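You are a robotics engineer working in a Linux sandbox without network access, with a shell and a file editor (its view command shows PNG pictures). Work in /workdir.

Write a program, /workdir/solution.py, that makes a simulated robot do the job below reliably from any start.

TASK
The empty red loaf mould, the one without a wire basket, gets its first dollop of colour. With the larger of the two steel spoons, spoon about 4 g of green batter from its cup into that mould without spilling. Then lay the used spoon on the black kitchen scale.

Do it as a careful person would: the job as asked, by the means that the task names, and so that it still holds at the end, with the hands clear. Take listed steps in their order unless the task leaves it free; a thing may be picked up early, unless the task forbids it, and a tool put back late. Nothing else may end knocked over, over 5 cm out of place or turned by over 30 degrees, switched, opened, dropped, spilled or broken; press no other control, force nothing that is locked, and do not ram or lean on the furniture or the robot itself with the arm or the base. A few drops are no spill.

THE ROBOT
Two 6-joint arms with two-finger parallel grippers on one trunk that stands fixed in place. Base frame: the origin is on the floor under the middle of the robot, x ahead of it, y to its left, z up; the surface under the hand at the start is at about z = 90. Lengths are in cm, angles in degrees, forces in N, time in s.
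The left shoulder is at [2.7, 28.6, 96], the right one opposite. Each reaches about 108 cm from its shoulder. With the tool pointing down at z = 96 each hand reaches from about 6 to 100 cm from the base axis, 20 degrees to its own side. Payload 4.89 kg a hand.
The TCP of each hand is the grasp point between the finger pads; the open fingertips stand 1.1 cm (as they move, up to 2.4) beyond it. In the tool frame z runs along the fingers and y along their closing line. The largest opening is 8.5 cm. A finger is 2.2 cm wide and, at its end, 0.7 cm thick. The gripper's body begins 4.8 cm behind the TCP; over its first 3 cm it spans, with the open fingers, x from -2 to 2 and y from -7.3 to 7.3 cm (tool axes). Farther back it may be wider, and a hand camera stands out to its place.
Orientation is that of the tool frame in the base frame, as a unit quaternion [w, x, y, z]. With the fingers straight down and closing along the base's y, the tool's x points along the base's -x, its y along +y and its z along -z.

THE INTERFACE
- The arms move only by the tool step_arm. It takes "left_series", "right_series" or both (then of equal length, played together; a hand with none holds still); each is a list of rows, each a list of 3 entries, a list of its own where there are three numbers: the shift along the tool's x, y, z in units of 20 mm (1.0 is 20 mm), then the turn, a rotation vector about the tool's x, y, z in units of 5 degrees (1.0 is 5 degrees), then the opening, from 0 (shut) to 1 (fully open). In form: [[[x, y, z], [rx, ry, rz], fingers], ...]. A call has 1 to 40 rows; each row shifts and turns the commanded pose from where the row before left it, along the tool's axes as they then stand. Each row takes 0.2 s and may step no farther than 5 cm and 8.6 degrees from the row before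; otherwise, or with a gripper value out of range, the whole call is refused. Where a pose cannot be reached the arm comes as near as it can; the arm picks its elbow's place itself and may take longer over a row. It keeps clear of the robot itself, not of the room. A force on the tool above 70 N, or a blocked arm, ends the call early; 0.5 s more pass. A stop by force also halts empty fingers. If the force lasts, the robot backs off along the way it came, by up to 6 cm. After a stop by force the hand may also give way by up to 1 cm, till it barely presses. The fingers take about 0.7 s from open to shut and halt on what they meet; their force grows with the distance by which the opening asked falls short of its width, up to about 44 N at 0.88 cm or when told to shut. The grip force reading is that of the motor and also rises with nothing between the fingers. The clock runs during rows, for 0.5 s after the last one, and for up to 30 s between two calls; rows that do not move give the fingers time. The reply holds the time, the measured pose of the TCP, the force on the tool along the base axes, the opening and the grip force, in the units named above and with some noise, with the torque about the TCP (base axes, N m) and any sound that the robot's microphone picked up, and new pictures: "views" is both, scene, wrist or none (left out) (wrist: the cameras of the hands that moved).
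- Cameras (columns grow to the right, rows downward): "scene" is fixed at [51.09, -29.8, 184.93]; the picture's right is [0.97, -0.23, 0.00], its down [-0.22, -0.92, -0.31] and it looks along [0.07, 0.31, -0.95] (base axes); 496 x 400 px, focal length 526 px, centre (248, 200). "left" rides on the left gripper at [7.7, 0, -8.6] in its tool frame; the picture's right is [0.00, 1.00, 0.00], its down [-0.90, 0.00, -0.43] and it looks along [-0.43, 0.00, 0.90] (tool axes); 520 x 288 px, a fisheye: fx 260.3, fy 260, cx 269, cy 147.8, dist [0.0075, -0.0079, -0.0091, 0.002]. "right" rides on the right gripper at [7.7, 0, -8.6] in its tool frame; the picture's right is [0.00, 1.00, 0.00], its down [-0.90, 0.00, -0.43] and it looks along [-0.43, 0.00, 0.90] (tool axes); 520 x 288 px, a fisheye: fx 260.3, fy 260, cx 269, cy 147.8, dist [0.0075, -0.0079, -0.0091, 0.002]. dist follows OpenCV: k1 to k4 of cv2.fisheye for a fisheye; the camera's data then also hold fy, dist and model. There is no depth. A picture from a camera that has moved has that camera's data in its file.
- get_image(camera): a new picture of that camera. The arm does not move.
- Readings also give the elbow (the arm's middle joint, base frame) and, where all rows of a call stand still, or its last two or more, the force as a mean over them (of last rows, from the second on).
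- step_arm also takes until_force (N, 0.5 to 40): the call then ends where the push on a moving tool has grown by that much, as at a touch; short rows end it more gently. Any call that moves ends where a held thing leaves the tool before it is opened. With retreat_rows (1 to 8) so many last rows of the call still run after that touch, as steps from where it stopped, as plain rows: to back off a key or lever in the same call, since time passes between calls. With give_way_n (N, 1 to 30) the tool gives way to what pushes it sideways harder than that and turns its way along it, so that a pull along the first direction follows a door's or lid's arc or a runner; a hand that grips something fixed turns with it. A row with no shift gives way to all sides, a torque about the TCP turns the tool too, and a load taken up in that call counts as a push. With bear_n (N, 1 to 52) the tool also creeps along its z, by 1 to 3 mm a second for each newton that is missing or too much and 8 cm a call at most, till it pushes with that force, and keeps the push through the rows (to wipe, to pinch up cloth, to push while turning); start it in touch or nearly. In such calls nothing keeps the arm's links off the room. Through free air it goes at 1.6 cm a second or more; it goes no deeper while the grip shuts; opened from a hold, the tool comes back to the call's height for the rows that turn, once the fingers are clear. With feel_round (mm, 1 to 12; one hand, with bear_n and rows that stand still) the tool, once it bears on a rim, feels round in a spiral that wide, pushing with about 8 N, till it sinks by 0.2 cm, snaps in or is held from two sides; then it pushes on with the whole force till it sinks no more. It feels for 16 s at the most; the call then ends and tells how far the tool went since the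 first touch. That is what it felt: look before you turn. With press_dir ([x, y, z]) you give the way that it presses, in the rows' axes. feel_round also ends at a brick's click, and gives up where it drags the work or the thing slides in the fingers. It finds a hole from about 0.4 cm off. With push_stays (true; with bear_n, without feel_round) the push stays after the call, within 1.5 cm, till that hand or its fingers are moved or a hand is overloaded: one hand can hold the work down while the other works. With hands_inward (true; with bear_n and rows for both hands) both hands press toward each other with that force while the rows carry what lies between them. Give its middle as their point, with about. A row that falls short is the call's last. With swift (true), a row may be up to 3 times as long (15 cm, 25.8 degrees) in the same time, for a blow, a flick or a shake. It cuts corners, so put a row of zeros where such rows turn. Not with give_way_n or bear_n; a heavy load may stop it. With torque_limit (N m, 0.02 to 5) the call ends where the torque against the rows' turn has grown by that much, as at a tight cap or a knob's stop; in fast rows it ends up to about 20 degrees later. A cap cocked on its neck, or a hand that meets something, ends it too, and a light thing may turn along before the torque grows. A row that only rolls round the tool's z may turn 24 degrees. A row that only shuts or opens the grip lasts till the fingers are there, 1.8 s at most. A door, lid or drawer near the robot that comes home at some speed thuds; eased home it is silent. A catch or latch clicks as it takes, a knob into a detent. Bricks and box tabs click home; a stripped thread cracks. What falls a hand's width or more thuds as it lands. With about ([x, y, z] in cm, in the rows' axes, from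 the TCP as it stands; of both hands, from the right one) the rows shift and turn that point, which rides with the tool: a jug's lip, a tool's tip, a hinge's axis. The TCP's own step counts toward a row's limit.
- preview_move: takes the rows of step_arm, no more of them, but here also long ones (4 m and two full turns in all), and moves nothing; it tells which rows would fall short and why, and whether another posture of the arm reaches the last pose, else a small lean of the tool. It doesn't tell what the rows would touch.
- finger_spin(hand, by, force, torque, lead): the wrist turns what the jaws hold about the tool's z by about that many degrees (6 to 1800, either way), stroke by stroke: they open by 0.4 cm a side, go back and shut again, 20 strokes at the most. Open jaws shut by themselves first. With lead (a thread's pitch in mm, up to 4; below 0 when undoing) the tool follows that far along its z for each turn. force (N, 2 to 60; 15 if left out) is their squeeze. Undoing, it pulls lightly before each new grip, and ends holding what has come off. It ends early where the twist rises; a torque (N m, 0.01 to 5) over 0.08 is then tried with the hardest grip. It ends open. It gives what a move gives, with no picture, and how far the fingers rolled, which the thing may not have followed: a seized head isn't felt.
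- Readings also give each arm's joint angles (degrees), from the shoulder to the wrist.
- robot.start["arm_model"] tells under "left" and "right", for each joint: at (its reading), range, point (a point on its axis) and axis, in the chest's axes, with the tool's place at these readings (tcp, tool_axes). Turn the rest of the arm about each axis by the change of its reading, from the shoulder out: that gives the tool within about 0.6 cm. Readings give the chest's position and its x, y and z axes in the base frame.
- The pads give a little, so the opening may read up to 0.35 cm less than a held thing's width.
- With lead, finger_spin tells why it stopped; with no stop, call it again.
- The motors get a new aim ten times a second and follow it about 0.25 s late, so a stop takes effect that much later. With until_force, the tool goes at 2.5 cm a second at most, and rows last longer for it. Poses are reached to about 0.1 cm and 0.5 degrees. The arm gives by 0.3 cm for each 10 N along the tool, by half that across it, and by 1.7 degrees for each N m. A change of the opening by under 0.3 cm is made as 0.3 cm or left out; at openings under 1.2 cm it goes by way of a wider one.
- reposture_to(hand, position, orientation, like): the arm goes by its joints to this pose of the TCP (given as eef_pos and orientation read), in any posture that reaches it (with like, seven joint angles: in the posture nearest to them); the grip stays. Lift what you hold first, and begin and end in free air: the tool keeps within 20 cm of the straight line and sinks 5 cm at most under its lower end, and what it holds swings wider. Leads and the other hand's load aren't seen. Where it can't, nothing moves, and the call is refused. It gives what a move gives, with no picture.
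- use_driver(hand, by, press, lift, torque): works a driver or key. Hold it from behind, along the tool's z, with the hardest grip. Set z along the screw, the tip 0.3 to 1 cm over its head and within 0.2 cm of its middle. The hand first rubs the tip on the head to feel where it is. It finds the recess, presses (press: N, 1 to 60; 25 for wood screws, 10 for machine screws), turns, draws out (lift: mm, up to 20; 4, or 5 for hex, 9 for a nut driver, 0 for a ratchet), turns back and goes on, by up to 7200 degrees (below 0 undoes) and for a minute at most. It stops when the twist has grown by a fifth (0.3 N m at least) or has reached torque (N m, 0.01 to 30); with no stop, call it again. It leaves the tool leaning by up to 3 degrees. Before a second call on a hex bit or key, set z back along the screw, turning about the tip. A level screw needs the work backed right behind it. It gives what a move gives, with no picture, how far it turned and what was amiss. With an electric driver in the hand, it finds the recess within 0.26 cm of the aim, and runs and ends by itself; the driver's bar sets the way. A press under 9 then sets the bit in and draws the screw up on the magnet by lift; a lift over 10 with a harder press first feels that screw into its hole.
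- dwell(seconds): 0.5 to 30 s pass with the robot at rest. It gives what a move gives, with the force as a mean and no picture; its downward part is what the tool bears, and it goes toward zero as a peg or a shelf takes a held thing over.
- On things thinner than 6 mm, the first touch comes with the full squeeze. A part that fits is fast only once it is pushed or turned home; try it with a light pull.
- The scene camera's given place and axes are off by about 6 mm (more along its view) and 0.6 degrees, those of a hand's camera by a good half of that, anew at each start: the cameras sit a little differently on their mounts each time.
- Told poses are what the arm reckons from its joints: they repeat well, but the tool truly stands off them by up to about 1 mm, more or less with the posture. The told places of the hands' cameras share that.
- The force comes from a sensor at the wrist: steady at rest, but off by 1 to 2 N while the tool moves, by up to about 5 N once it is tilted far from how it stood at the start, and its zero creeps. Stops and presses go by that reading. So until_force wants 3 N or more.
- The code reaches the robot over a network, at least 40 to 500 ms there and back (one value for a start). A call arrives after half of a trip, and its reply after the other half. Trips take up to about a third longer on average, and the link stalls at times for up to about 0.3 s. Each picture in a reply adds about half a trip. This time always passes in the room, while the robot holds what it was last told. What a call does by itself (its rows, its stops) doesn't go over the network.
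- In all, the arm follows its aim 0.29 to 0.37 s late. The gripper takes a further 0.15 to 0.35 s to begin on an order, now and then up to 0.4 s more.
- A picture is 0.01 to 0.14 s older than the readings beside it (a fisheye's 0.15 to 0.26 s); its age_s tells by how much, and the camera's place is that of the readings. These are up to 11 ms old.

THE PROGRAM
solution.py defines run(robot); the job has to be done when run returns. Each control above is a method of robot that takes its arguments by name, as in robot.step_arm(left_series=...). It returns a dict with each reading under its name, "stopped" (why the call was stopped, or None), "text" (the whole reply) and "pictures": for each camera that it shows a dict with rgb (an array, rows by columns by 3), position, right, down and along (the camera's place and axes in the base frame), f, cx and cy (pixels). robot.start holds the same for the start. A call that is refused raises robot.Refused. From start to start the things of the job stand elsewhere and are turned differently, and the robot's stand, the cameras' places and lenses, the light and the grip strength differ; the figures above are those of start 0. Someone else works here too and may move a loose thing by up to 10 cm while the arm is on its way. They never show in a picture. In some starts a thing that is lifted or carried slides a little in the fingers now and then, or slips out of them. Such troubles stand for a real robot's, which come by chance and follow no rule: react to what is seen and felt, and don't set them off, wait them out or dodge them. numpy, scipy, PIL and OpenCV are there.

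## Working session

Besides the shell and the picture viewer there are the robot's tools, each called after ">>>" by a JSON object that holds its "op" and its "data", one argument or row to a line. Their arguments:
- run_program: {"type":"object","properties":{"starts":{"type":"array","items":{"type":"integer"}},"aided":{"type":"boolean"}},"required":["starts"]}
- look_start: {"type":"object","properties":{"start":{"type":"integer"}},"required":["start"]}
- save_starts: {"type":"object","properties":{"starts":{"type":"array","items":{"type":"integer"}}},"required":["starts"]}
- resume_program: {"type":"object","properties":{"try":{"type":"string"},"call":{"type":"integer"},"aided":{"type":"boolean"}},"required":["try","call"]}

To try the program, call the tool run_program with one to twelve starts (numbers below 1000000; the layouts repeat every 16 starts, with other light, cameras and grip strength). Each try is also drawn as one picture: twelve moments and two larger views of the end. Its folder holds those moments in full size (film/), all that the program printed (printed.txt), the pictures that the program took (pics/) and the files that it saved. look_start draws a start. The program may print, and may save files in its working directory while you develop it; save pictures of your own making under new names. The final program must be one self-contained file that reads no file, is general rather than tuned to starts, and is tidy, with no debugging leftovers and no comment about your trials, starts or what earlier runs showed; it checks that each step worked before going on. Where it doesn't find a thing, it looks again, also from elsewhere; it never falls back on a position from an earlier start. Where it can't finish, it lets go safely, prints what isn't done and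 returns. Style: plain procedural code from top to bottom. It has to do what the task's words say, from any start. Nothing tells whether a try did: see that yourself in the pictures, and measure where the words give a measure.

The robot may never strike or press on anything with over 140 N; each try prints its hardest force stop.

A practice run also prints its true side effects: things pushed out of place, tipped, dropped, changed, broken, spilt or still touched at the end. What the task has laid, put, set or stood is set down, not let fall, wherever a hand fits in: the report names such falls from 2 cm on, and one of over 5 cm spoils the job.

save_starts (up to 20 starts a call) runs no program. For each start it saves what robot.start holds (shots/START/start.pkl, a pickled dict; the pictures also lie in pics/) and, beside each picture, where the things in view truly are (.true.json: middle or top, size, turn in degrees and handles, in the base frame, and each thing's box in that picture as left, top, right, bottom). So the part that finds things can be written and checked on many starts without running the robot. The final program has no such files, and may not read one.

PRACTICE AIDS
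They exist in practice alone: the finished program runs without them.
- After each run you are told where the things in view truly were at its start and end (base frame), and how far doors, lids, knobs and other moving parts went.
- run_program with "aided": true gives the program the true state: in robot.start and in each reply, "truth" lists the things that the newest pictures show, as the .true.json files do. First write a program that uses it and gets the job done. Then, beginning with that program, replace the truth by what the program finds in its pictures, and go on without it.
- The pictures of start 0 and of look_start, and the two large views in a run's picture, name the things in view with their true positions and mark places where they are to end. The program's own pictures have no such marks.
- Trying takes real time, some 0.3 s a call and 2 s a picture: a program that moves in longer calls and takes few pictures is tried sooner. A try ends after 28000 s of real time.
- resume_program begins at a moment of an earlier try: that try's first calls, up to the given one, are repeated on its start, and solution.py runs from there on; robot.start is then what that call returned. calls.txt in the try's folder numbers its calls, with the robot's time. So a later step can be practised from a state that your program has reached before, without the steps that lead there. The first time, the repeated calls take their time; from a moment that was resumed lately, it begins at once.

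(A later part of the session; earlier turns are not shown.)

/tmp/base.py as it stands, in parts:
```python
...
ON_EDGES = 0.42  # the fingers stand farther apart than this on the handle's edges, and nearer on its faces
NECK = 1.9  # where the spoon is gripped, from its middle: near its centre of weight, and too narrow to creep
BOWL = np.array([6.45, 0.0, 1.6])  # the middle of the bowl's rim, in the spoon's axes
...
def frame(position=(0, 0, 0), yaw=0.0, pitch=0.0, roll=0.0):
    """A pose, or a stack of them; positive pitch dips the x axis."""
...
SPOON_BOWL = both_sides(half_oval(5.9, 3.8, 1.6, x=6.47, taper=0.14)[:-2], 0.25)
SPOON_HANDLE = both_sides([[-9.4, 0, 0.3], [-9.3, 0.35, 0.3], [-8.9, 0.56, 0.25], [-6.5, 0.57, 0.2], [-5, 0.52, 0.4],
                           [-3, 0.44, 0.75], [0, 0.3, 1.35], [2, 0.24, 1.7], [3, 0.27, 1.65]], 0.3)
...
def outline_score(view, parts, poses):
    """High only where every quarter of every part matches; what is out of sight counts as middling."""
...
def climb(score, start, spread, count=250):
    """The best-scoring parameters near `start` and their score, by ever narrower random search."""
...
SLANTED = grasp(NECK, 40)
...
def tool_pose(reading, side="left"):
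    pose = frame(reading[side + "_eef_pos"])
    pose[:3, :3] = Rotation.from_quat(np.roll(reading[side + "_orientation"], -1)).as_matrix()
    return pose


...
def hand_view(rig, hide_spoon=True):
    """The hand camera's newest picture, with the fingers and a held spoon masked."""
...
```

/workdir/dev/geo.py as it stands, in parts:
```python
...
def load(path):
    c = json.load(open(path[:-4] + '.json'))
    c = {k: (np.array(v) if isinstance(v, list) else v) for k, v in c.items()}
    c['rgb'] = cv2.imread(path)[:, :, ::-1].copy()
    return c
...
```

```bash
cd /workdir; python3 - <<'E'
import cv2,glob,pickle,numpy as np
rows=[]
for s in (3,13,0,25):
    fs=sorted(glob.glob(f'/workdir/runs/018_start{s}/d*_load.pkl'))
    rows.append(np.hstack([pickle.load(open(f,'rb'))['now']['pictures']['left']['rgb'][40:200,190:350,::-1] for f in fs]+[pickle.load(open(sorted(glob.glob(f'/workdir/runs/018_start{s}/d*_find_spoon.pkl'))[-1],'rb'))['now']['pictures']['left']['rgb'][15:175,190:390,::-1]]))
cv2.imwrite('/workdir/v/a.png',cv2.resize(np.vstack(rows),None,fx=1.5,fy=1.5))
E
grep -h "^hold" runs/018_start3/log.txt runs/018_start0/log.txt runs/018_start7/log.txt| cut -c1-140
```

```text
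hold t 57.8 True [-0.24  0.05  0.02  0.29 -2.   -7.14] 0.83 open 0.65 centre err [ 0.04 -0.01 -0.04] tilt 4 est 7
hold t 67.1 True [-0.2  -0.01  0.35  0.56  0.41 -7.57] 0.63 open 0.65 centre err [-0.01 -0.11  0.3 ] tilt 4 est 3
hold t 68.9 True [ -0.18  -0.06   0.4    1.15   0.23 -12.12] 0.69 open 0.65 centre err [-0.17 -0.21  0.36] tilt 3 est 5
hold t 80.8 True [-0.19  0.02  0.18 -0.17  1.33 -8.04] 0.68 open 0.65 centre err [-0.07 -0.04  0.12] tilt 9 est 5
hold t 85.3 True [-0.13  0.05  0.01 -0.29 -1.28 -1.21] 0.66 open 0.65 centre err [ 0.13 -0.06 -0.06] tilt 5 est 7
hold t 94.4 True [-0.28  0.03  0.1  -0.24 -2.5   2.64] 0.68 open 0.65 centre err [ 0.06  0.08 -0.04] tilt 3 est 4
hold t 96.2 True [-0.18  0.08  0.12  0.02 -1.21 -6.  ] 0.69 open 0.65 centre err [ 0.11 -0.02  0.  ] tilt 7 est 9
hold t 107.4 True [-0.14  0.05 -0.1  -0.04 -2.93 -4.67] 0.76 open 0.65 centre err [ 0.07 -0.07 -0.24] tilt 3 est 2
hold t 109.3 True [-0.2  -0.03  0.13  0.59 -1.12 -0.86] 0.66 open 0.65 centre err [-0.02 -0.07  0.02] tilt 3 est 4
hold t 118.5 True [-0.16  0.03  0.09  0.01 -1.15 -2.07] 0.68 open 0.65 centre err [ 0.09 -0.09  0.02] tilt 3 est 1
hold t 122.6 True [-0.12  0.08 -0.13 -0.26 -1.52 -3.98] 0.70 open 0.65 centre err [ 0.09 -0.06 -0.23] tilt 1 est 2
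hold t 89.5 True [ -0.21   0.04   0.05   0.33  -1.64 -10.55] 0.68 open 0.64 centre err [-0.12  0.13  0.02] tilt 7 est 11
hold t 100.1 True [ 0.06 -0.01  0.04 -0.3   0.22  8.02] 0.66 open 0.64 centre err [ 0.12 -0.03  0.1 ] tilt 4 est 19
hold t 102.5 True [ -0.28   0.03   0.07   1.03  -2.01 -13.76] 0.71 open 0.64 centre err [-0.14  0.12  0.11] tilt 15 est 22
hold t 113.2 True [-0.08 -0.    0.03  0.05  1.47 -8.84] 0.58 open 0.64 centre err [-0.1  -0.01  0.05] tilt 7 est 6
hold t 115.7 True [ 0.07 -0.01  0.03 -0.84  2.05  6.64] 0.61 open 0.64 centre err [ 0.08 -0.11  0.06] tilt 2 est 15
hold t 126.6 True [ -0.26   0.03   0.18   0.45  -1.2  -13.25] 0.68 open 0.64 centre err [-0.13  0.15  0.12] tilt 14 est 20
hold t 129.1 True [ 0.    0.05  0.01 -0.72  0.68 -5.95] 0.68 open 0.64 centre err [-0.02 -0.08 -0.01] tilt 6 est 7
hold t 140.6 True [ 0.13  0.01 -0.05 -0.41  0.38  4.81] 0.66 open 0.64 centre err [ 0.1  -0.11 -0.09] tilt 1 est 11
hold t 142.8 True [-0.18  0.09  0.07 -0.42 -2.21 -6.68] 0.71 open 0.64 centre err [-0.05  0.1  -0.03] tilt 12 est 12
hold t 154.4 True [-0.12  0.04  0.    0.72 -1.55 -9.46] 0.62 open 0.64 centre err [-0.11  0.06 -0.03] tilt 3 est 3
hold t 157.8 True [ -0.1    0.06   0.03   0.45  -2.46 -13.41] 0.73 open 0.64 centre err [-0.11  0.    0.  ] tilt 3 est 4
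hold t 127.5 True [-0.05  0.12 -0.08  1.24 -0.2   5.61] 0.75 open 0.64 centre err [-0.12 -0.3  -0.14] tilt 17 est 5
hold t 137.8 True [-0.17  0.21  0.01  0.7   0.06  8.92] 0.82 open 0.64 centre err [ 0.01 -0.19 -0.05] tilt 11 est 3
hold t 140.8 True [-0.21  0.15  0.02  0.71 -0.22  5.91] 0.80 open 0.64 centre err [ 0.02 -0.13 -0.08] tilt 8 est 3
hold t 151.2 True [-0.2   0.05 -0.02  1.49 -0.98 11.11] 0.80 open 0.64 centre err [-0.09 -0.13 -0.1 ] tilt 11 est 5
hold t 157.0 True [0.42 0.05 0.09 2.04 5.01 8.56] 0.72 open 0.64 centre err [ 0.12 -0.65  0.18] tilt 6 est 7
```

View /workdir/v/a.png

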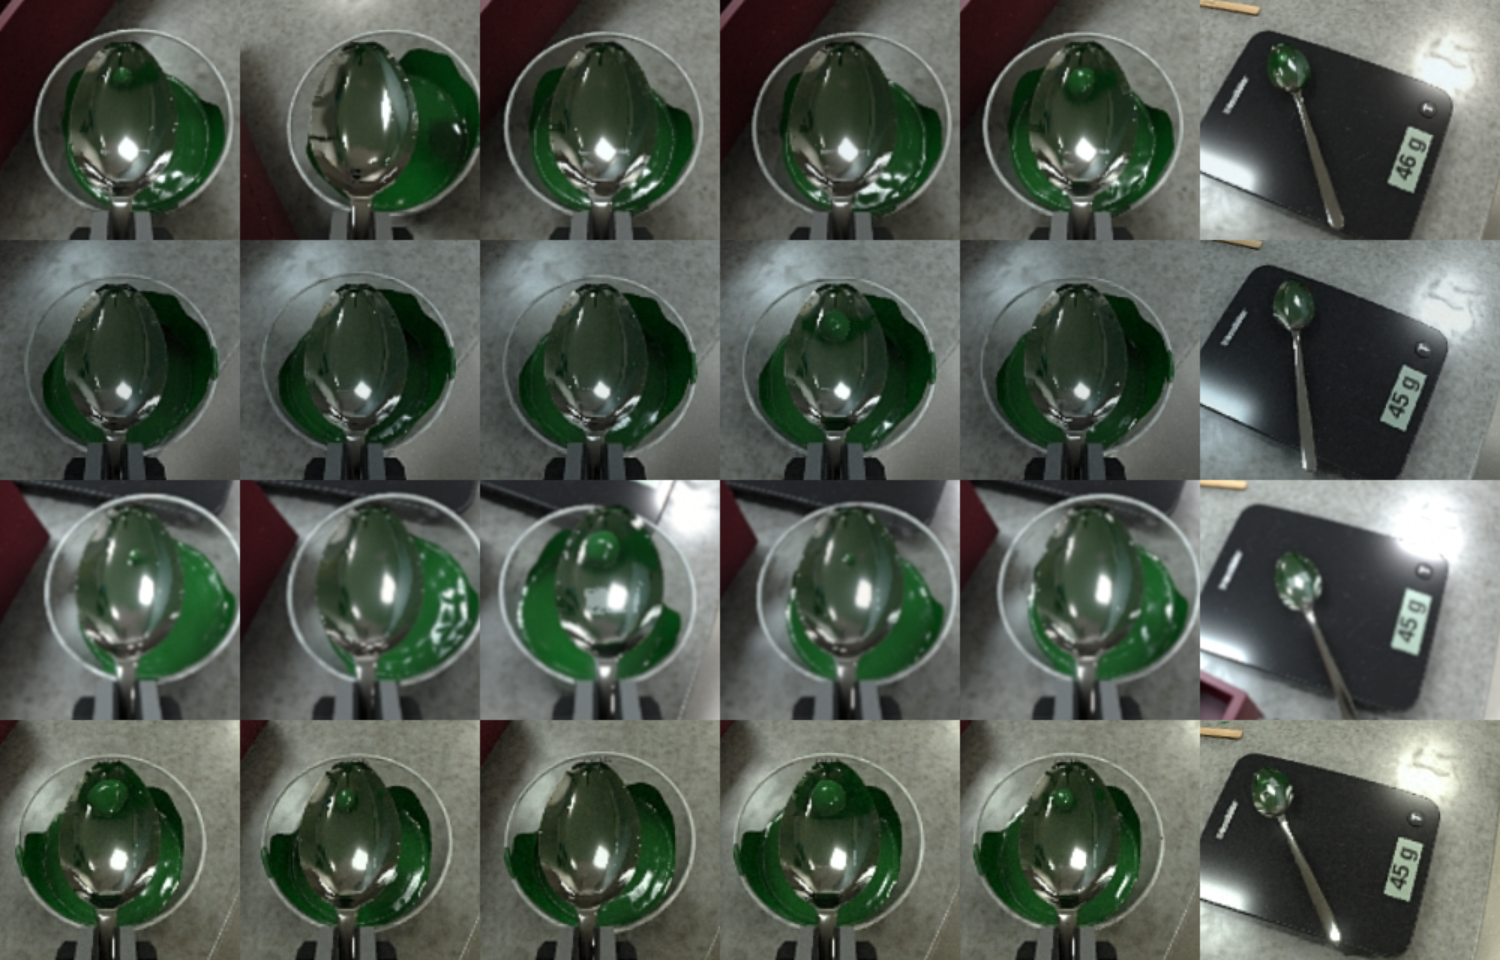

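```bash
cd /workdir; ls -d runs/00* runs/01[0-4]*| tr '\n' ' '; echo; for r in runs/00[3-9]* runs/010* runs/011* runs/014*; do echo "== $r: $(head -c 420 $r/printed.txt | tr '\n' '|')"; done; grep -n "5\.[0-9], *[0-9][0-9]\|4\.[0-9], *[0-9][0-9]" dev/e[3-7].py dev/x[12].py | cut -c1-220 | head -20
```

```text
runs/002_start0 runs/003_start13 runs/004_start3 runs/005_start25 runs/006_start25 runs/007_start25 runs/008_start25 runs/011_start0 runs/011_start11 runs/011_start14 runs/011_start2 runs/011_start5 runs/011_start8 runs/012_start16 runs/012_start18 runs/012_start21 runs/012_start24 runs/012_start27 runs/012_start29 runs/013_start24 runs/014_start25 
== runs/003_start13: left at [ 68.55  48.73 102.67] err [-0.02 -0.05  0.01] [ 0.3 -0.  -0.1] F [0.7, -0.2, -0.6] open 3.0 J [-31.0, 10.2, 0.0, 106.7, 130.7, 57.5, 114.9] t 5.0|left at [68.56 48.78 94.6 ] err [-0.01  0.   -0.06] [ 0.1 -0.   0.2] F [0.9, -0.1, -0.1] open 3.0 J [-30.9, 16.5, 0.0, 112.7, 143.4, 57.6, 115.5] t 6.6|left at [66.97 40.52 94.63] err [ 0.03  0.03 -0.03] [-0.5  0.3  0.1] F [0.5, 0.7, -0.6] open 3.0 J [-22.8, 13.3, 
== runs/004_start3: --- 35 -3 0.15 0 0 before [74.5, 61.5, 90.9] -36.0 tilt 0 [90.0, 91.8] [[72.4, 63.0, 90.8]]|  shut 1.04 36.0 [-0.6, 0.3, 1.9] [74.6, 61.5, 90.9] -37.0 tilt 0 [90.0, 91.8] [[72.4, 63.1, 90.9]]|  lift 1.04 35.8 [74.4, 61.5, 93.9] -37.0 tilt 1 [92.9, 94.8] [[72.3, 63.1, 93.8]]|--- 35 -3 0.15 1 0 before [74.5, 61.5, 90.9] -37.0 tilt 0 [90.0, 91.8] [[72.4, 63.1, 90.8]]|  shut 1.04 26.2 [-0.5, 0.6, 2.1] [74.5, 61.6, 90.9] 
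== runs/005_start25: right at [ 74.64   4.54 110.91] err [-0.51 -0.46  0.01] [-0.2  0.1 -1.5] F [-0.4, -0.8, 0.9] open 3.0 J [24.8, 60.4, 0.0, 2.2, 62.8, 90.0, -63.7] t 3.4|right at [ 75.06   4.96 102.84] err [-0.09 -0.04 -0.06] [ 0.2 -0.1 -0. ] F [0.0, 0.9, 0.7] open 3.0 J [25.0, 52.5, 0.0, 29.8, 82.0, 90.0, -65.0] t 5.0|right at [75.19  5.02 98.98] err [0.04 0.02 0.08] [-0.3  0.3 -0. ] F [0.8, 0.4, 1.1] open 3.0 J [24.9, 51.4, 0.0, 37.
== runs/006_start25: pivot 60.9 {'name': 'spoon', 'centre': [57.9, 4.8, 103.2], 'size': [18.9, 3.9, 1.8], 'yaw': -60.0, 'tilt': 1, 'foot_top_z': [102.2, 104.2], 'handles': [[56.5, 7.1, 103.2]]}|{'name': 'spoon', 'centre': [69.8, -10.5, 109.5], 'size': [18.9, 3.9, 1.8], 'yaw': -60.0, 'tilt': 21, 'foot_top_z': [105.4, 113.7], 'handles': [[68.5, -8.3, 110.4]]}|20 104.9 {'name': 'spoon', 'centre': [57.8, 4.7, 103.3], 'size': [18.9, 3.9, 1.8]
== runs/007_start25: deep50 straight 54.5 {'name': 'spoon', 'centre': [57.9, 4.8, 103.2], 'size': [18.9, 3.9, 1.8], 'yaw': -60.0, 'tilt': 0, 'foot_top_z': [102.3, 104.1], 'handles': [[56.5, 7.1, 103.1]]}|deep50 pivot fast 83.2 {'name': 'spoon', 'centre': [57.8, 4.8, 103.2], 'size': [18.9, 3.9, 1.8], 'yaw': -60.0, 'tilt': 1, 'foot_top_z': [102.3, 104.1], 'handles': [[56.5, 7.0, 103.2]]}|35 fast 110.7 {'name': 'spoon', 'centre': [57.8, 4.8
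== runs/008_start25:   real 15.0 sim 3.9 [1.3, 2.5, 0.9];  real 168.8 sim 7.9 [0.9, 1.9, 0.7];| 50 95 0.8 10 52.5 0 [60.9, -0.4, 95.0]|  real 181.8 sim 8.0 [1.4, 2.1, 0.6];| 50 94.3 1 11 60.5 2 [60.8, -0.2, 95.0]|  real 157.2 sim 7.7 [1.2, 1.7, 0.7];| 50 96 0.6 9 68.2 1 [60.8, -0.2, 95.0]|  real 263.1 sim 10.6 [1.2, 1.7, 1.1];| 60 95 0 10 78.8 1 [60.8, -0.2, 95.0]|  real 237.7 sim 11.2 [1.2, 1.7, 1.0];| 60 94 0.3 11 90.0 2 [60.8, -0.2, 9
== runs/010*: 
== runs/011_start0: find scene cup of green batter [60.73 -8.69  0.  ] 0.90 next 0.40 |find scene empty mould [78.7   1.05 82.48] 0.88 next 0.45 |find scene kitchen scale [ 70.49 -25.61   0.06] 0.55 next 0.40 |shift [-0.04 -0.33  0.09]|find scene large spoon [59.03 11.85 75.69] 0.51 next 0.20 |find hand large spoon [59.17 10.56 74.24] 0.37 next 0.16 err [ 0.27 -0.04] 0.2 tilt 0|near large spoon [58.68 10.85 73.36] 0.74 err [-0.22  0.25]
== runs/011_start11: find scene cup of green batter [69.46 15.84  0.  ] 0.88 next 0.41 |find scene empty mould [82.39  2.85 95.06] 0.78 next 0.36 |find scene kitchen scale [ 74.88 -26.02   0.19] 0.84 next 0.37 |shift [-0.2  -0.31 -0.17]|find scene large spoon [59.23 22.95 88.27] 0.36 next 0.28 |find hand large spoon [59.47 21.77 91.  ] 0.33 next 0.19 err [ 0.17 -0.53] 3.0 tilt 0|near large spoon [59.33 22.15 89.93] 0.80 err [ 0.03 -0.15]
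== runs/011_start14: find scene cup of green batter [61.45 -6.55  0.  ] 0.86 next 0.75 |find scene empty mould [88.14  1.95 87.34] 0.79 next 0.38 |find scene kitchen scale [ 74.66 -26.44  -0.73] 0.70 next 0.45 |shift [ 0.07 -0.31  0.4 ]|find scene large spoon [ 62.64  53.33 126.17] 0.58 next 0.26 |find hand large spoon [ 62.89  52.82 127.28] 0.47 next 0.22 err [0.29 0.02] 0.3 tilt 0|near large spoon [ 63.34  52.65 128.68] 0.17 err [-1.56
== runs/011_start2: find scene cup of green batter [66.8  6.5  0. ] 0.76 next 0.72 |find scene empty mould [85.12 -2.44 93.02] 0.73 next 0.54 |find scene kitchen scale [ 71.31 -32.78   0.57] 0.88 next 0.32 |shift [ 0.17 -0.37 -0.32]|find scene large spoon [61.97 42.57 15.13] 0.44 next 0.23 |find hand large spoon [61.14 44.44 15.69] 0.32 next 0.11 err [ 0.14 -0.06] -0.3 tilt 0|near large spoon [60.94 44.27 15.57] 0.75 err [-0.06 -0.23] -
== runs/011_start5: find scene cup of green batter [63.35 18.63  0.  ] 0.91 next 0.43 |find scene empty mould [85.4   5.94 90.55] 0.79 next 0.59 |find scene kitchen scale [ 75.85 -26.56   0.72] 0.74 next 0.34 |shift [0.06 0.49 0.35]|find scene large spoon [63.21 46.56 42.38] 0.36 next 0.23 |find hand large spoon [63.99 46.07 41.31] 0.37 next 0.12 err [0.39 0.07] -0.7 tilt 0|near large spoon [63.94 45.88 42.24] 0.48 err [ 0.34 -0.12] 0.2
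== runs/011_start8: find scene cup of green batter [66.    7.87  0.  ] 0.68 next 0.41 |find scene empty mould [86.15  4.92 90.24] 0.73 next 0.64 |find scene kitchen scale [ 75.91 -27.01   2.01] 0.82 next 0.40 |shift [ 0.69  0.08 -0.86]|find scene large spoon [ 99.95 -37.55   9.81] 0.33 next 0.33 |find hand large spoon [93.04 46.03 24.86] 0.21 next 0.20 err [-1.06 -0.17] 2.9 tilt 0|find hand large spoon [ 80.66 -18.64 184.94] 0.22 next 0
== runs/014_start25: fill 5.14; (25, 10) 4.48; (30, 10) 3.58; (35, 10) 3.64; (40, 5) 2.66; (40, 5) 1.72; |fill 4.81; (45, 0) 3.57; (45, 0) 2.73; (45, 0) 1.82; |fill 4.33; (50, 0) 2.71; (40, 0) 2.37; |fill 4.55; (38, 25) 2.59; |head: cannot open 'runs/010*/printed.txt' for reading: No such file or directory
```

```bash
cd /workdir; cat runs/008_start25/printed.txt | cut -c1-100; grep -n "for \|stroke\|keys" runs/008_start25/solution.py | tail -14 | cut -c1-200;  python3 - <<'E'
import cv2,glob,numpy as np
for r in ('007','008'):
    fs=sorted(glob.glob(f'/workdir/runs/{r}_start25/pics/*left.png')); print(r,len(fs))
fs=sorted(glob.glob('/workdir/runs/008_start25/pics/*left.png'))[-10:]
ims=[cv2.imread(f)[10:190,180:360] for f in fs]; ims+= [ims[0]*0]*(10-len(ims))
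cv2.imwrite('/workdir/v/a.png',cv2.resize(np.vstack([np.hstack(ims[:5]),np.hstack(ims[5:])]),None,fx=1.4,fy=1.4))
E
```

```text
  real 15.0 sim 3.9 [1.3, 2.5, 0.9];  real 168.8 sim 7.9 [0.9, 1.9, 0.7];
 50 95 0.8 10 52.5 0 [60.9, -0.4, 95.0]
  real 181.8 sim 8.0 [1.4, 2.1, 0.6];
 50 94.3 1 11 60.5 2 [60.8, -0.2, 95.0]
  real 157.2 sim 7.7 [1.2, 1.7, 0.7];
 50 96 0.6 9 68.2 1 [60.8, -0.2, 95.0]
  real 263.1 sim 10.6 [1.2, 1.7, 1.1];
 60 95 0 10 78.8 1 [60.8, -0.2, 95.0]
  real 237.7 sim 11.2 [1.2, 1.7, 1.0];
 60 94 0.3 11 90.0 2 [60.8, -0.2, 95.0]
  real 168.8 sim 7.8 [1.2, 1.6, 0.9];
 45 95.7 0.8 9 97.8 1 [60.8, -0.2, 95.0]
  real 235.5 sim 11.8 [1.0, 1.8, 1.0];
 50 95 0.8 25 109.6 2 [60.8, -0.2, 95.0]
  real 149.2 sim 6.6 [1.3, 1.6, 1.0];
 50 95 0.8 4 116.2 2 [60.8, -0.2, 95.0]
  real 103.4 sim 6.1 [-0.8, -0.7, -0.6];  real 24.5 sim 3.2 [-0.9, -0.8, -0.6];  real 38.8 sim 2.8 [
 50 95 0.8 10 128.3 2 [60.8, -0.2, 95.0]
43:    for i in range(0, len(rows), 40):
55:    for t in r["truth"]:
88:    return [tool_for(v[:3], *v[3:]) for v in (a + (b - a) * (i + 1) / n for i in range(n))]
92:    for k in range(4):
117:                axis=np.array([unit(a) for a in np.array(m["axis"])[MOVING] @ C.T]), tcp=C @ m["tcp"] + c, tool=C @ np.array(m["tool_axes"]).T)
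122:    for p, a, T in zip(arm["point"], arm["axis"], turns):
129:    for _ in range(25):
142:    def mv(keys, views=None, **kw):
145:        for k, n in keys:
154:    for i, (th, z, u, n) in enumerate([(50, 95, .8, 10), (50, 94.3, 1, 11), (50, 96, .6, 9), (60, 95, 0, 10), (60, 94, 0.3, 11), (45, 95.7, .8, 9), (50, 95, .8, 25), (50, 95, .8, 4), (50, 95, .8, 
155:        keys = [(at(103, th, u), 8), (at(z, th, u), 5), (at(z, th, u), 2), (at(103, th, u), n)]
157:            mv(keys, views="wrist")
159:            keys = []
160:        r = mv(keys + [(at(104, 0), 8)], views="wrist", hold=1)
007 15
008 12
```

View /workdir/v/a.png

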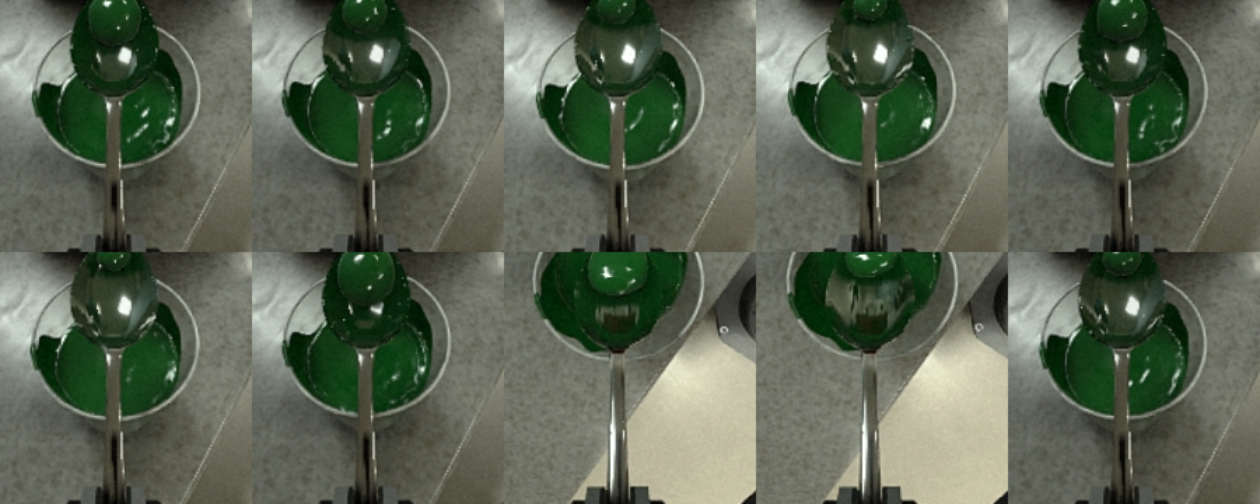

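```bash
cd /workdir; for s in 3 9 13 7 0 19 25 47; do echo "$s: $(grep '^near cup' runs/018_start$s/log.txt | sed 's/.*\] \([0-9.-]*\) err \(\[[^]]*\]\).*/\1\2/' | tr -s ' ' | tr '\n' ' ') $(grep '^shift' runs/018_start$s/log.txt) $(grep '^find hand cup' runs/018_start$s/log.txt | sed 's/.*err//; s/ 0.0 tilt 0//' | tr '\n' ' ')"; done; tail -22 runs/018_start47/log.txt | cut -c1-150; tail -25 runs/018_start47/calls.txt | cut -c1-120 | head -12
```

```text
3: 0.96[ 0.18 -0.04] 0.94[ 0.15 -0.09] 0.95[ 0.1 -0.09] 0.95[ 0.15 -0.07] 0.96[ 0.15 -0.09]  shift [ 0.48 -0.07  0.02]  [ 0.12 -0.1 ] 
9: 0.80[0.18 0.16] 0.80[0.1 0.19] 0.84[0.1 0.14] 0.79[-0.15 0.22] 0.81[0.18 0.13]  shift [ 0.21 -0.04 -0.5 ]  [0.23 0.11] 
13: 0.86[ 0.13 -0.29] 0.80[ 0.13 -0.26] 0.82[ 0.34 -0.38] 0.84[ 0.33 -0.35] 0.82[ 0.34 -0.36]  shift [ 0.56  0.23 -0.71]  [ 0.35 -0.25] 
7: 0.95[-0.12 -0.22] 0.95[-0.06 -0.22]  shift [0.09 0.16 0.02]  [-0.02 -0.27] 
0: 0.96[0.16 0.03] 0.97[0.15 0.09] 0.96[0.17 0.02] 0.97[ 0.16 -0. ] 0.97[0.13 0.06]  shift [-0.03 -0.33  0.08]  [ 0.27 -0.24] 
19: 0.91[-0.29 -0.05] 0.92[-0.12 -0.11] 0.91[-0.26 -0.04] 0.92[-0.26 -0.06] 0.91[-0.29 -0.06]  shift [-0.23  0.07 -0.12]  [12.93 22.68]  [-0.19 -0.07]  [-0.2  -0.13] 
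25: 0.82[ 0.24 -0.16] 0.83[ 0.19 -0.16] 0.82[ 0.17 -0.18] 0.82[ 0.15 -0.14] 0.84[ 0.13 -0.15]  shift [ 0.72  0.46 -0.72]  [ 0.4  -0.22] 
47: 0.94[-0.02 -0.02] 0.90[-0.03 -0.03] 0.93[-0.16 -0. ] 0.90[-0.13 -0.06] 0.93[-0.17 -0. ]  shift [-0.23 -0.02  0.94]  [0.09 0.02] 
load 0.00 0.17
hold t 142.1 True [  0.06  -0.     0.08  -4.22   1.03 -18.2 ] 0.64 open 0.65 centre err [-0.06  0.08  0.03] tilt 1 est 5
near cup of green batter [65.14 -4.5   0.  ] 0.93 err [-0.16 -0.  ] 0.0 tilt 0
hold t 151.4 True [  0.14  -0.13  -0.17  -3.65   0.31 -20.41] 0.63 open 0.65 centre err [-0.11 -0.03 -0.23] tilt 4 est 2
load 0.00 0.38
hold t 153.2 True [  0.02  -0.15   0.09  -3.22   0.53 -25.47] 0.65 open 0.65 centre err [-0.27  0.06  0.05] tilt 2 est 5
near cup of green batter [65.17 -4.56  0.  ] 0.90 err [-0.13 -0.06] 0.0 tilt 0
hold t 164.2 True [  0.02  -0.08   0.01  -4.06  -0.33 -23.15] 0.56 open 0.65 centre err [-0.22  0.14 -0.09] tilt 3 est 3
load 1.49 0.48
hold t 166.1 True [ -0.06   0.05   0.1   -4.42  -0.64 -14.92] 0.66 open 0.65 centre err [-0.02  0.24  0.07] tilt 0 est 8
near cup of green batter [65.13 -4.5   0.  ] 0.93 err [-0.17 -0.  ] 0.0 tilt 0
hold t 176.3 True [ -0.06  -0.04  -0.04  -4.79  -1.8  -30.38] 0.62 open 0.65 centre err [-0.24  0.15 -0.07] tilt 11 est 16
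load 0.00 0.10
hold t 181.1 True [  0.17  -0.07   0.32  -4.37   3.82 -31.53] 0.63 open 0.65 centre err [-0.2  -0.23  0.2 ] tilt 5 est 5
near kitchen scale [ 75.05 -32.04  -0.12] 0.92 err [ 0.05 -0.04] -0.1 tilt 0
set_down [ 75.63 -31.59  94.93] lean 47
  t 188.1 [ 75.63 -31.66  94.78] open 0.65 36.8 F [-0.1, -0.4, 1.4] None
  t 190.3 [ 75.63 -31.66  94.77] open 3.01 0.1 F [1.2, 0.0, 2.6] None
  t 193.6 [ 75.49 -31.5  103.04] open 3.01 0.1 F [0.3, 0.0, -0.3] None
  t 196.0 [ 75.46 -31.35 104.06] open 3.01 0.0 F [0.0, -0.2, -0.1] None
  t 198.8 [ 75.26 -31.18 105.46] open 3.01 0.1 F [0.0, -0.4, 0.5] None
find hand large spoon [ 75.95 -30.76 318.84] 0.76 next 0.32 err [ 0.05 -0.06] 0.8 tilt 0
41 128.0 s step_arm
42 128.9 s step_arm
43 130.7 s step_arm
44 139.9 s step_arm
45 142.1 s step_arm
46 151.4 s step_arm
47 153.2 s step_arm
48 162.5 s step_arm
49 164.2 s step_arm
50 166.1 s step_arm
51 175.4 s step_arm
52 176.3 s step_arm
```

```bash
cd /workdir; cat > dev/t_hold2.py <<'E'
import sys, pickle, glob
exec(open('/tmp/base.py').read())
np.set_printoptions(precision=2, suppress=True, linewidth=200)
def fit(rig,view,slope,likely,neck,w=0.015):
    tool=tool_pose(rig['now']); pivot=frame((NECK-1,0,1.5),0,-slope,0)
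    parts=[np.concatenate([SPOON_BOWL,SPOON_HANDLE[:,SPOON_HANDLE[0,:,0]>2.7]],axis=1)] if neck else [SPOON_BOWL]
    def holds(s): return np.linalg.inv(SLANTED)@pivot@frame(s[...,:3],*s[...,3:].T)@np.linalg.inv(pivot)
    def score(s): return outline_score(view,parts,tool@holds(s))-w*np.log1p((s/likely)**2).sum(-1)
    s,m=max((climb(score,[0,0,0,0,0,r],likely*.7,count=600) for r in (0,-15,15)),key=lambda f:f[1])
    return s,m,tool@holds(s)
V={'old':(0,np.array([.4,.1,.25,1,5,10]),0),'slope':(10,np.array([.4,.08,.25,.3,5,12]),0),'tight':(10,np.array([.4,.04,.25,.1,5,15]),0)}
for st in sys.argv[1:]:
    res={k:[] for k in V}; tr=[]
    for f in sorted(glob.glob(f'runs/{st}/d*_hold.pkl'))[:10]:
        rig=pickle.load(open(f,'rb')); t=next((t for t in rig['now']['truth'] if t['name']=='spoon'),None); view=hand_view(rig,hide_spoon=False)
        N=tool_pose(rig['now'])@np.linalg.inv(SLANTED); y,p,r=Rotation.from_matrix(N[:3,:3]).as_euler('ZYX',degrees=True)
        tr.append((r,p,t['tilt'],(t['yaw']-y+180)%360-180))
        for k,v in V.items():
            s,m,P=fit(rig,view,*v); res[k].append((s[5],s[4],m))
    tr=np.array(tr); c=np.arange(-35,36); D=np.arange(-8,9)
    e=np.array([[np.abs(np.hypot(tr[:,0]+x,tr[:,1]+d)-tr[:,2]).mean() for x in c] for d in D]); i=np.unravel_index(e.argmin(),e.shape)
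    print(st,'true roll',c[i[1]],'dip',D[i[0]],'res %.1f'%e.min(),'dyaw %.1f'%tr[:,3].mean(),'|',*['%s %.0f+-%.0f dip %.0f+-%.0f m %.2f |'%(k,np.mean(np.array(v)[:,0]),np.std(np.array(v)[:,0]),np.mean(np.array(v)[:,1]),np.std(np.array(v)[:,1]),np.mean(np.array(v)[:,2])) for k,v in res.items()])
E
sed -i 's/^NECK = 1.9/NECK = 1.9/' /tmp/base.py; python3 dev/t_hold2.py 018_start3 018_start9 018_start13 018_start7 & python3 dev/t_hold2.py 018_start0 018_start19 018_start25 018_start47; wait
```

```text
018_start0 true roll -7 dip 0 res 0.2 dyaw -1.0 | old -5+-8 dip -0+-2 m 0.66 | slope -1+-4 dip -0+-1 m 0.64 | tight -0+-3 dip -1+-2 m 0.62 |
018_start19 true roll 6 dip 0 res 0.6 dyaw 0.6 | old 7+-6 dip -1+-1 m 0.74 | slope 4+-2 dip -1+-1 m 0.70 | tight 1+-2 dip -1+-1 m 0.67 |
018_start25 true roll -3 dip 0 res 0.3 dyaw -0.4 | old -3+-3 dip -2+-1 m 0.75 | slope -3+-2 dip -2+-1 m 0.74 | tight -3+-1 dip -2+-1 m 0.74 |
018_start47 true roll -22 dip 1 res 3.3 dyaw -2.5 | old -17+-12 dip 2+-5 m 0.59 | slope -21+-6 dip 0+-1 m 0.70 | tight -22+-5 dip -0+-1 m 0.69 |
018_start3 true roll -4 dip 0 res 0.3 dyaw -0.7 | old -6+-4 dip -1+-1 m 0.70 | slope -1+-1 dip -1+-1 m 0.68 | tight -1+-1 dip -1+-1 m 0.67 |
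018_start9 true roll -8 dip 0 res 0.3 dyaw -1.1 | old -4+-4 dip -1+-1 m 0.70 | slope -4+-3 dip -2+-1 m 0.69 | tight -2+-3 dip -1+-1 m 0.68 |
018_start13 true roll 0 dip 0 res 0.3 dyaw -0.0 | old -0+-1 dip -2+-0 m 0.81 | slope -1+-1 dip -2+-0 m 0.80 | tight -2+-1 dip -2+-0 m 0.79 |
018_start7 true roll 17 dip 0 res 0.2 dyaw 1.6 | old 14+-10 dip 1+-2 m 0.78 | slope 11+-1 dip 0+-3 m 0.80 | tight 11+-1 dip -0+-3 m 0.79 |
```

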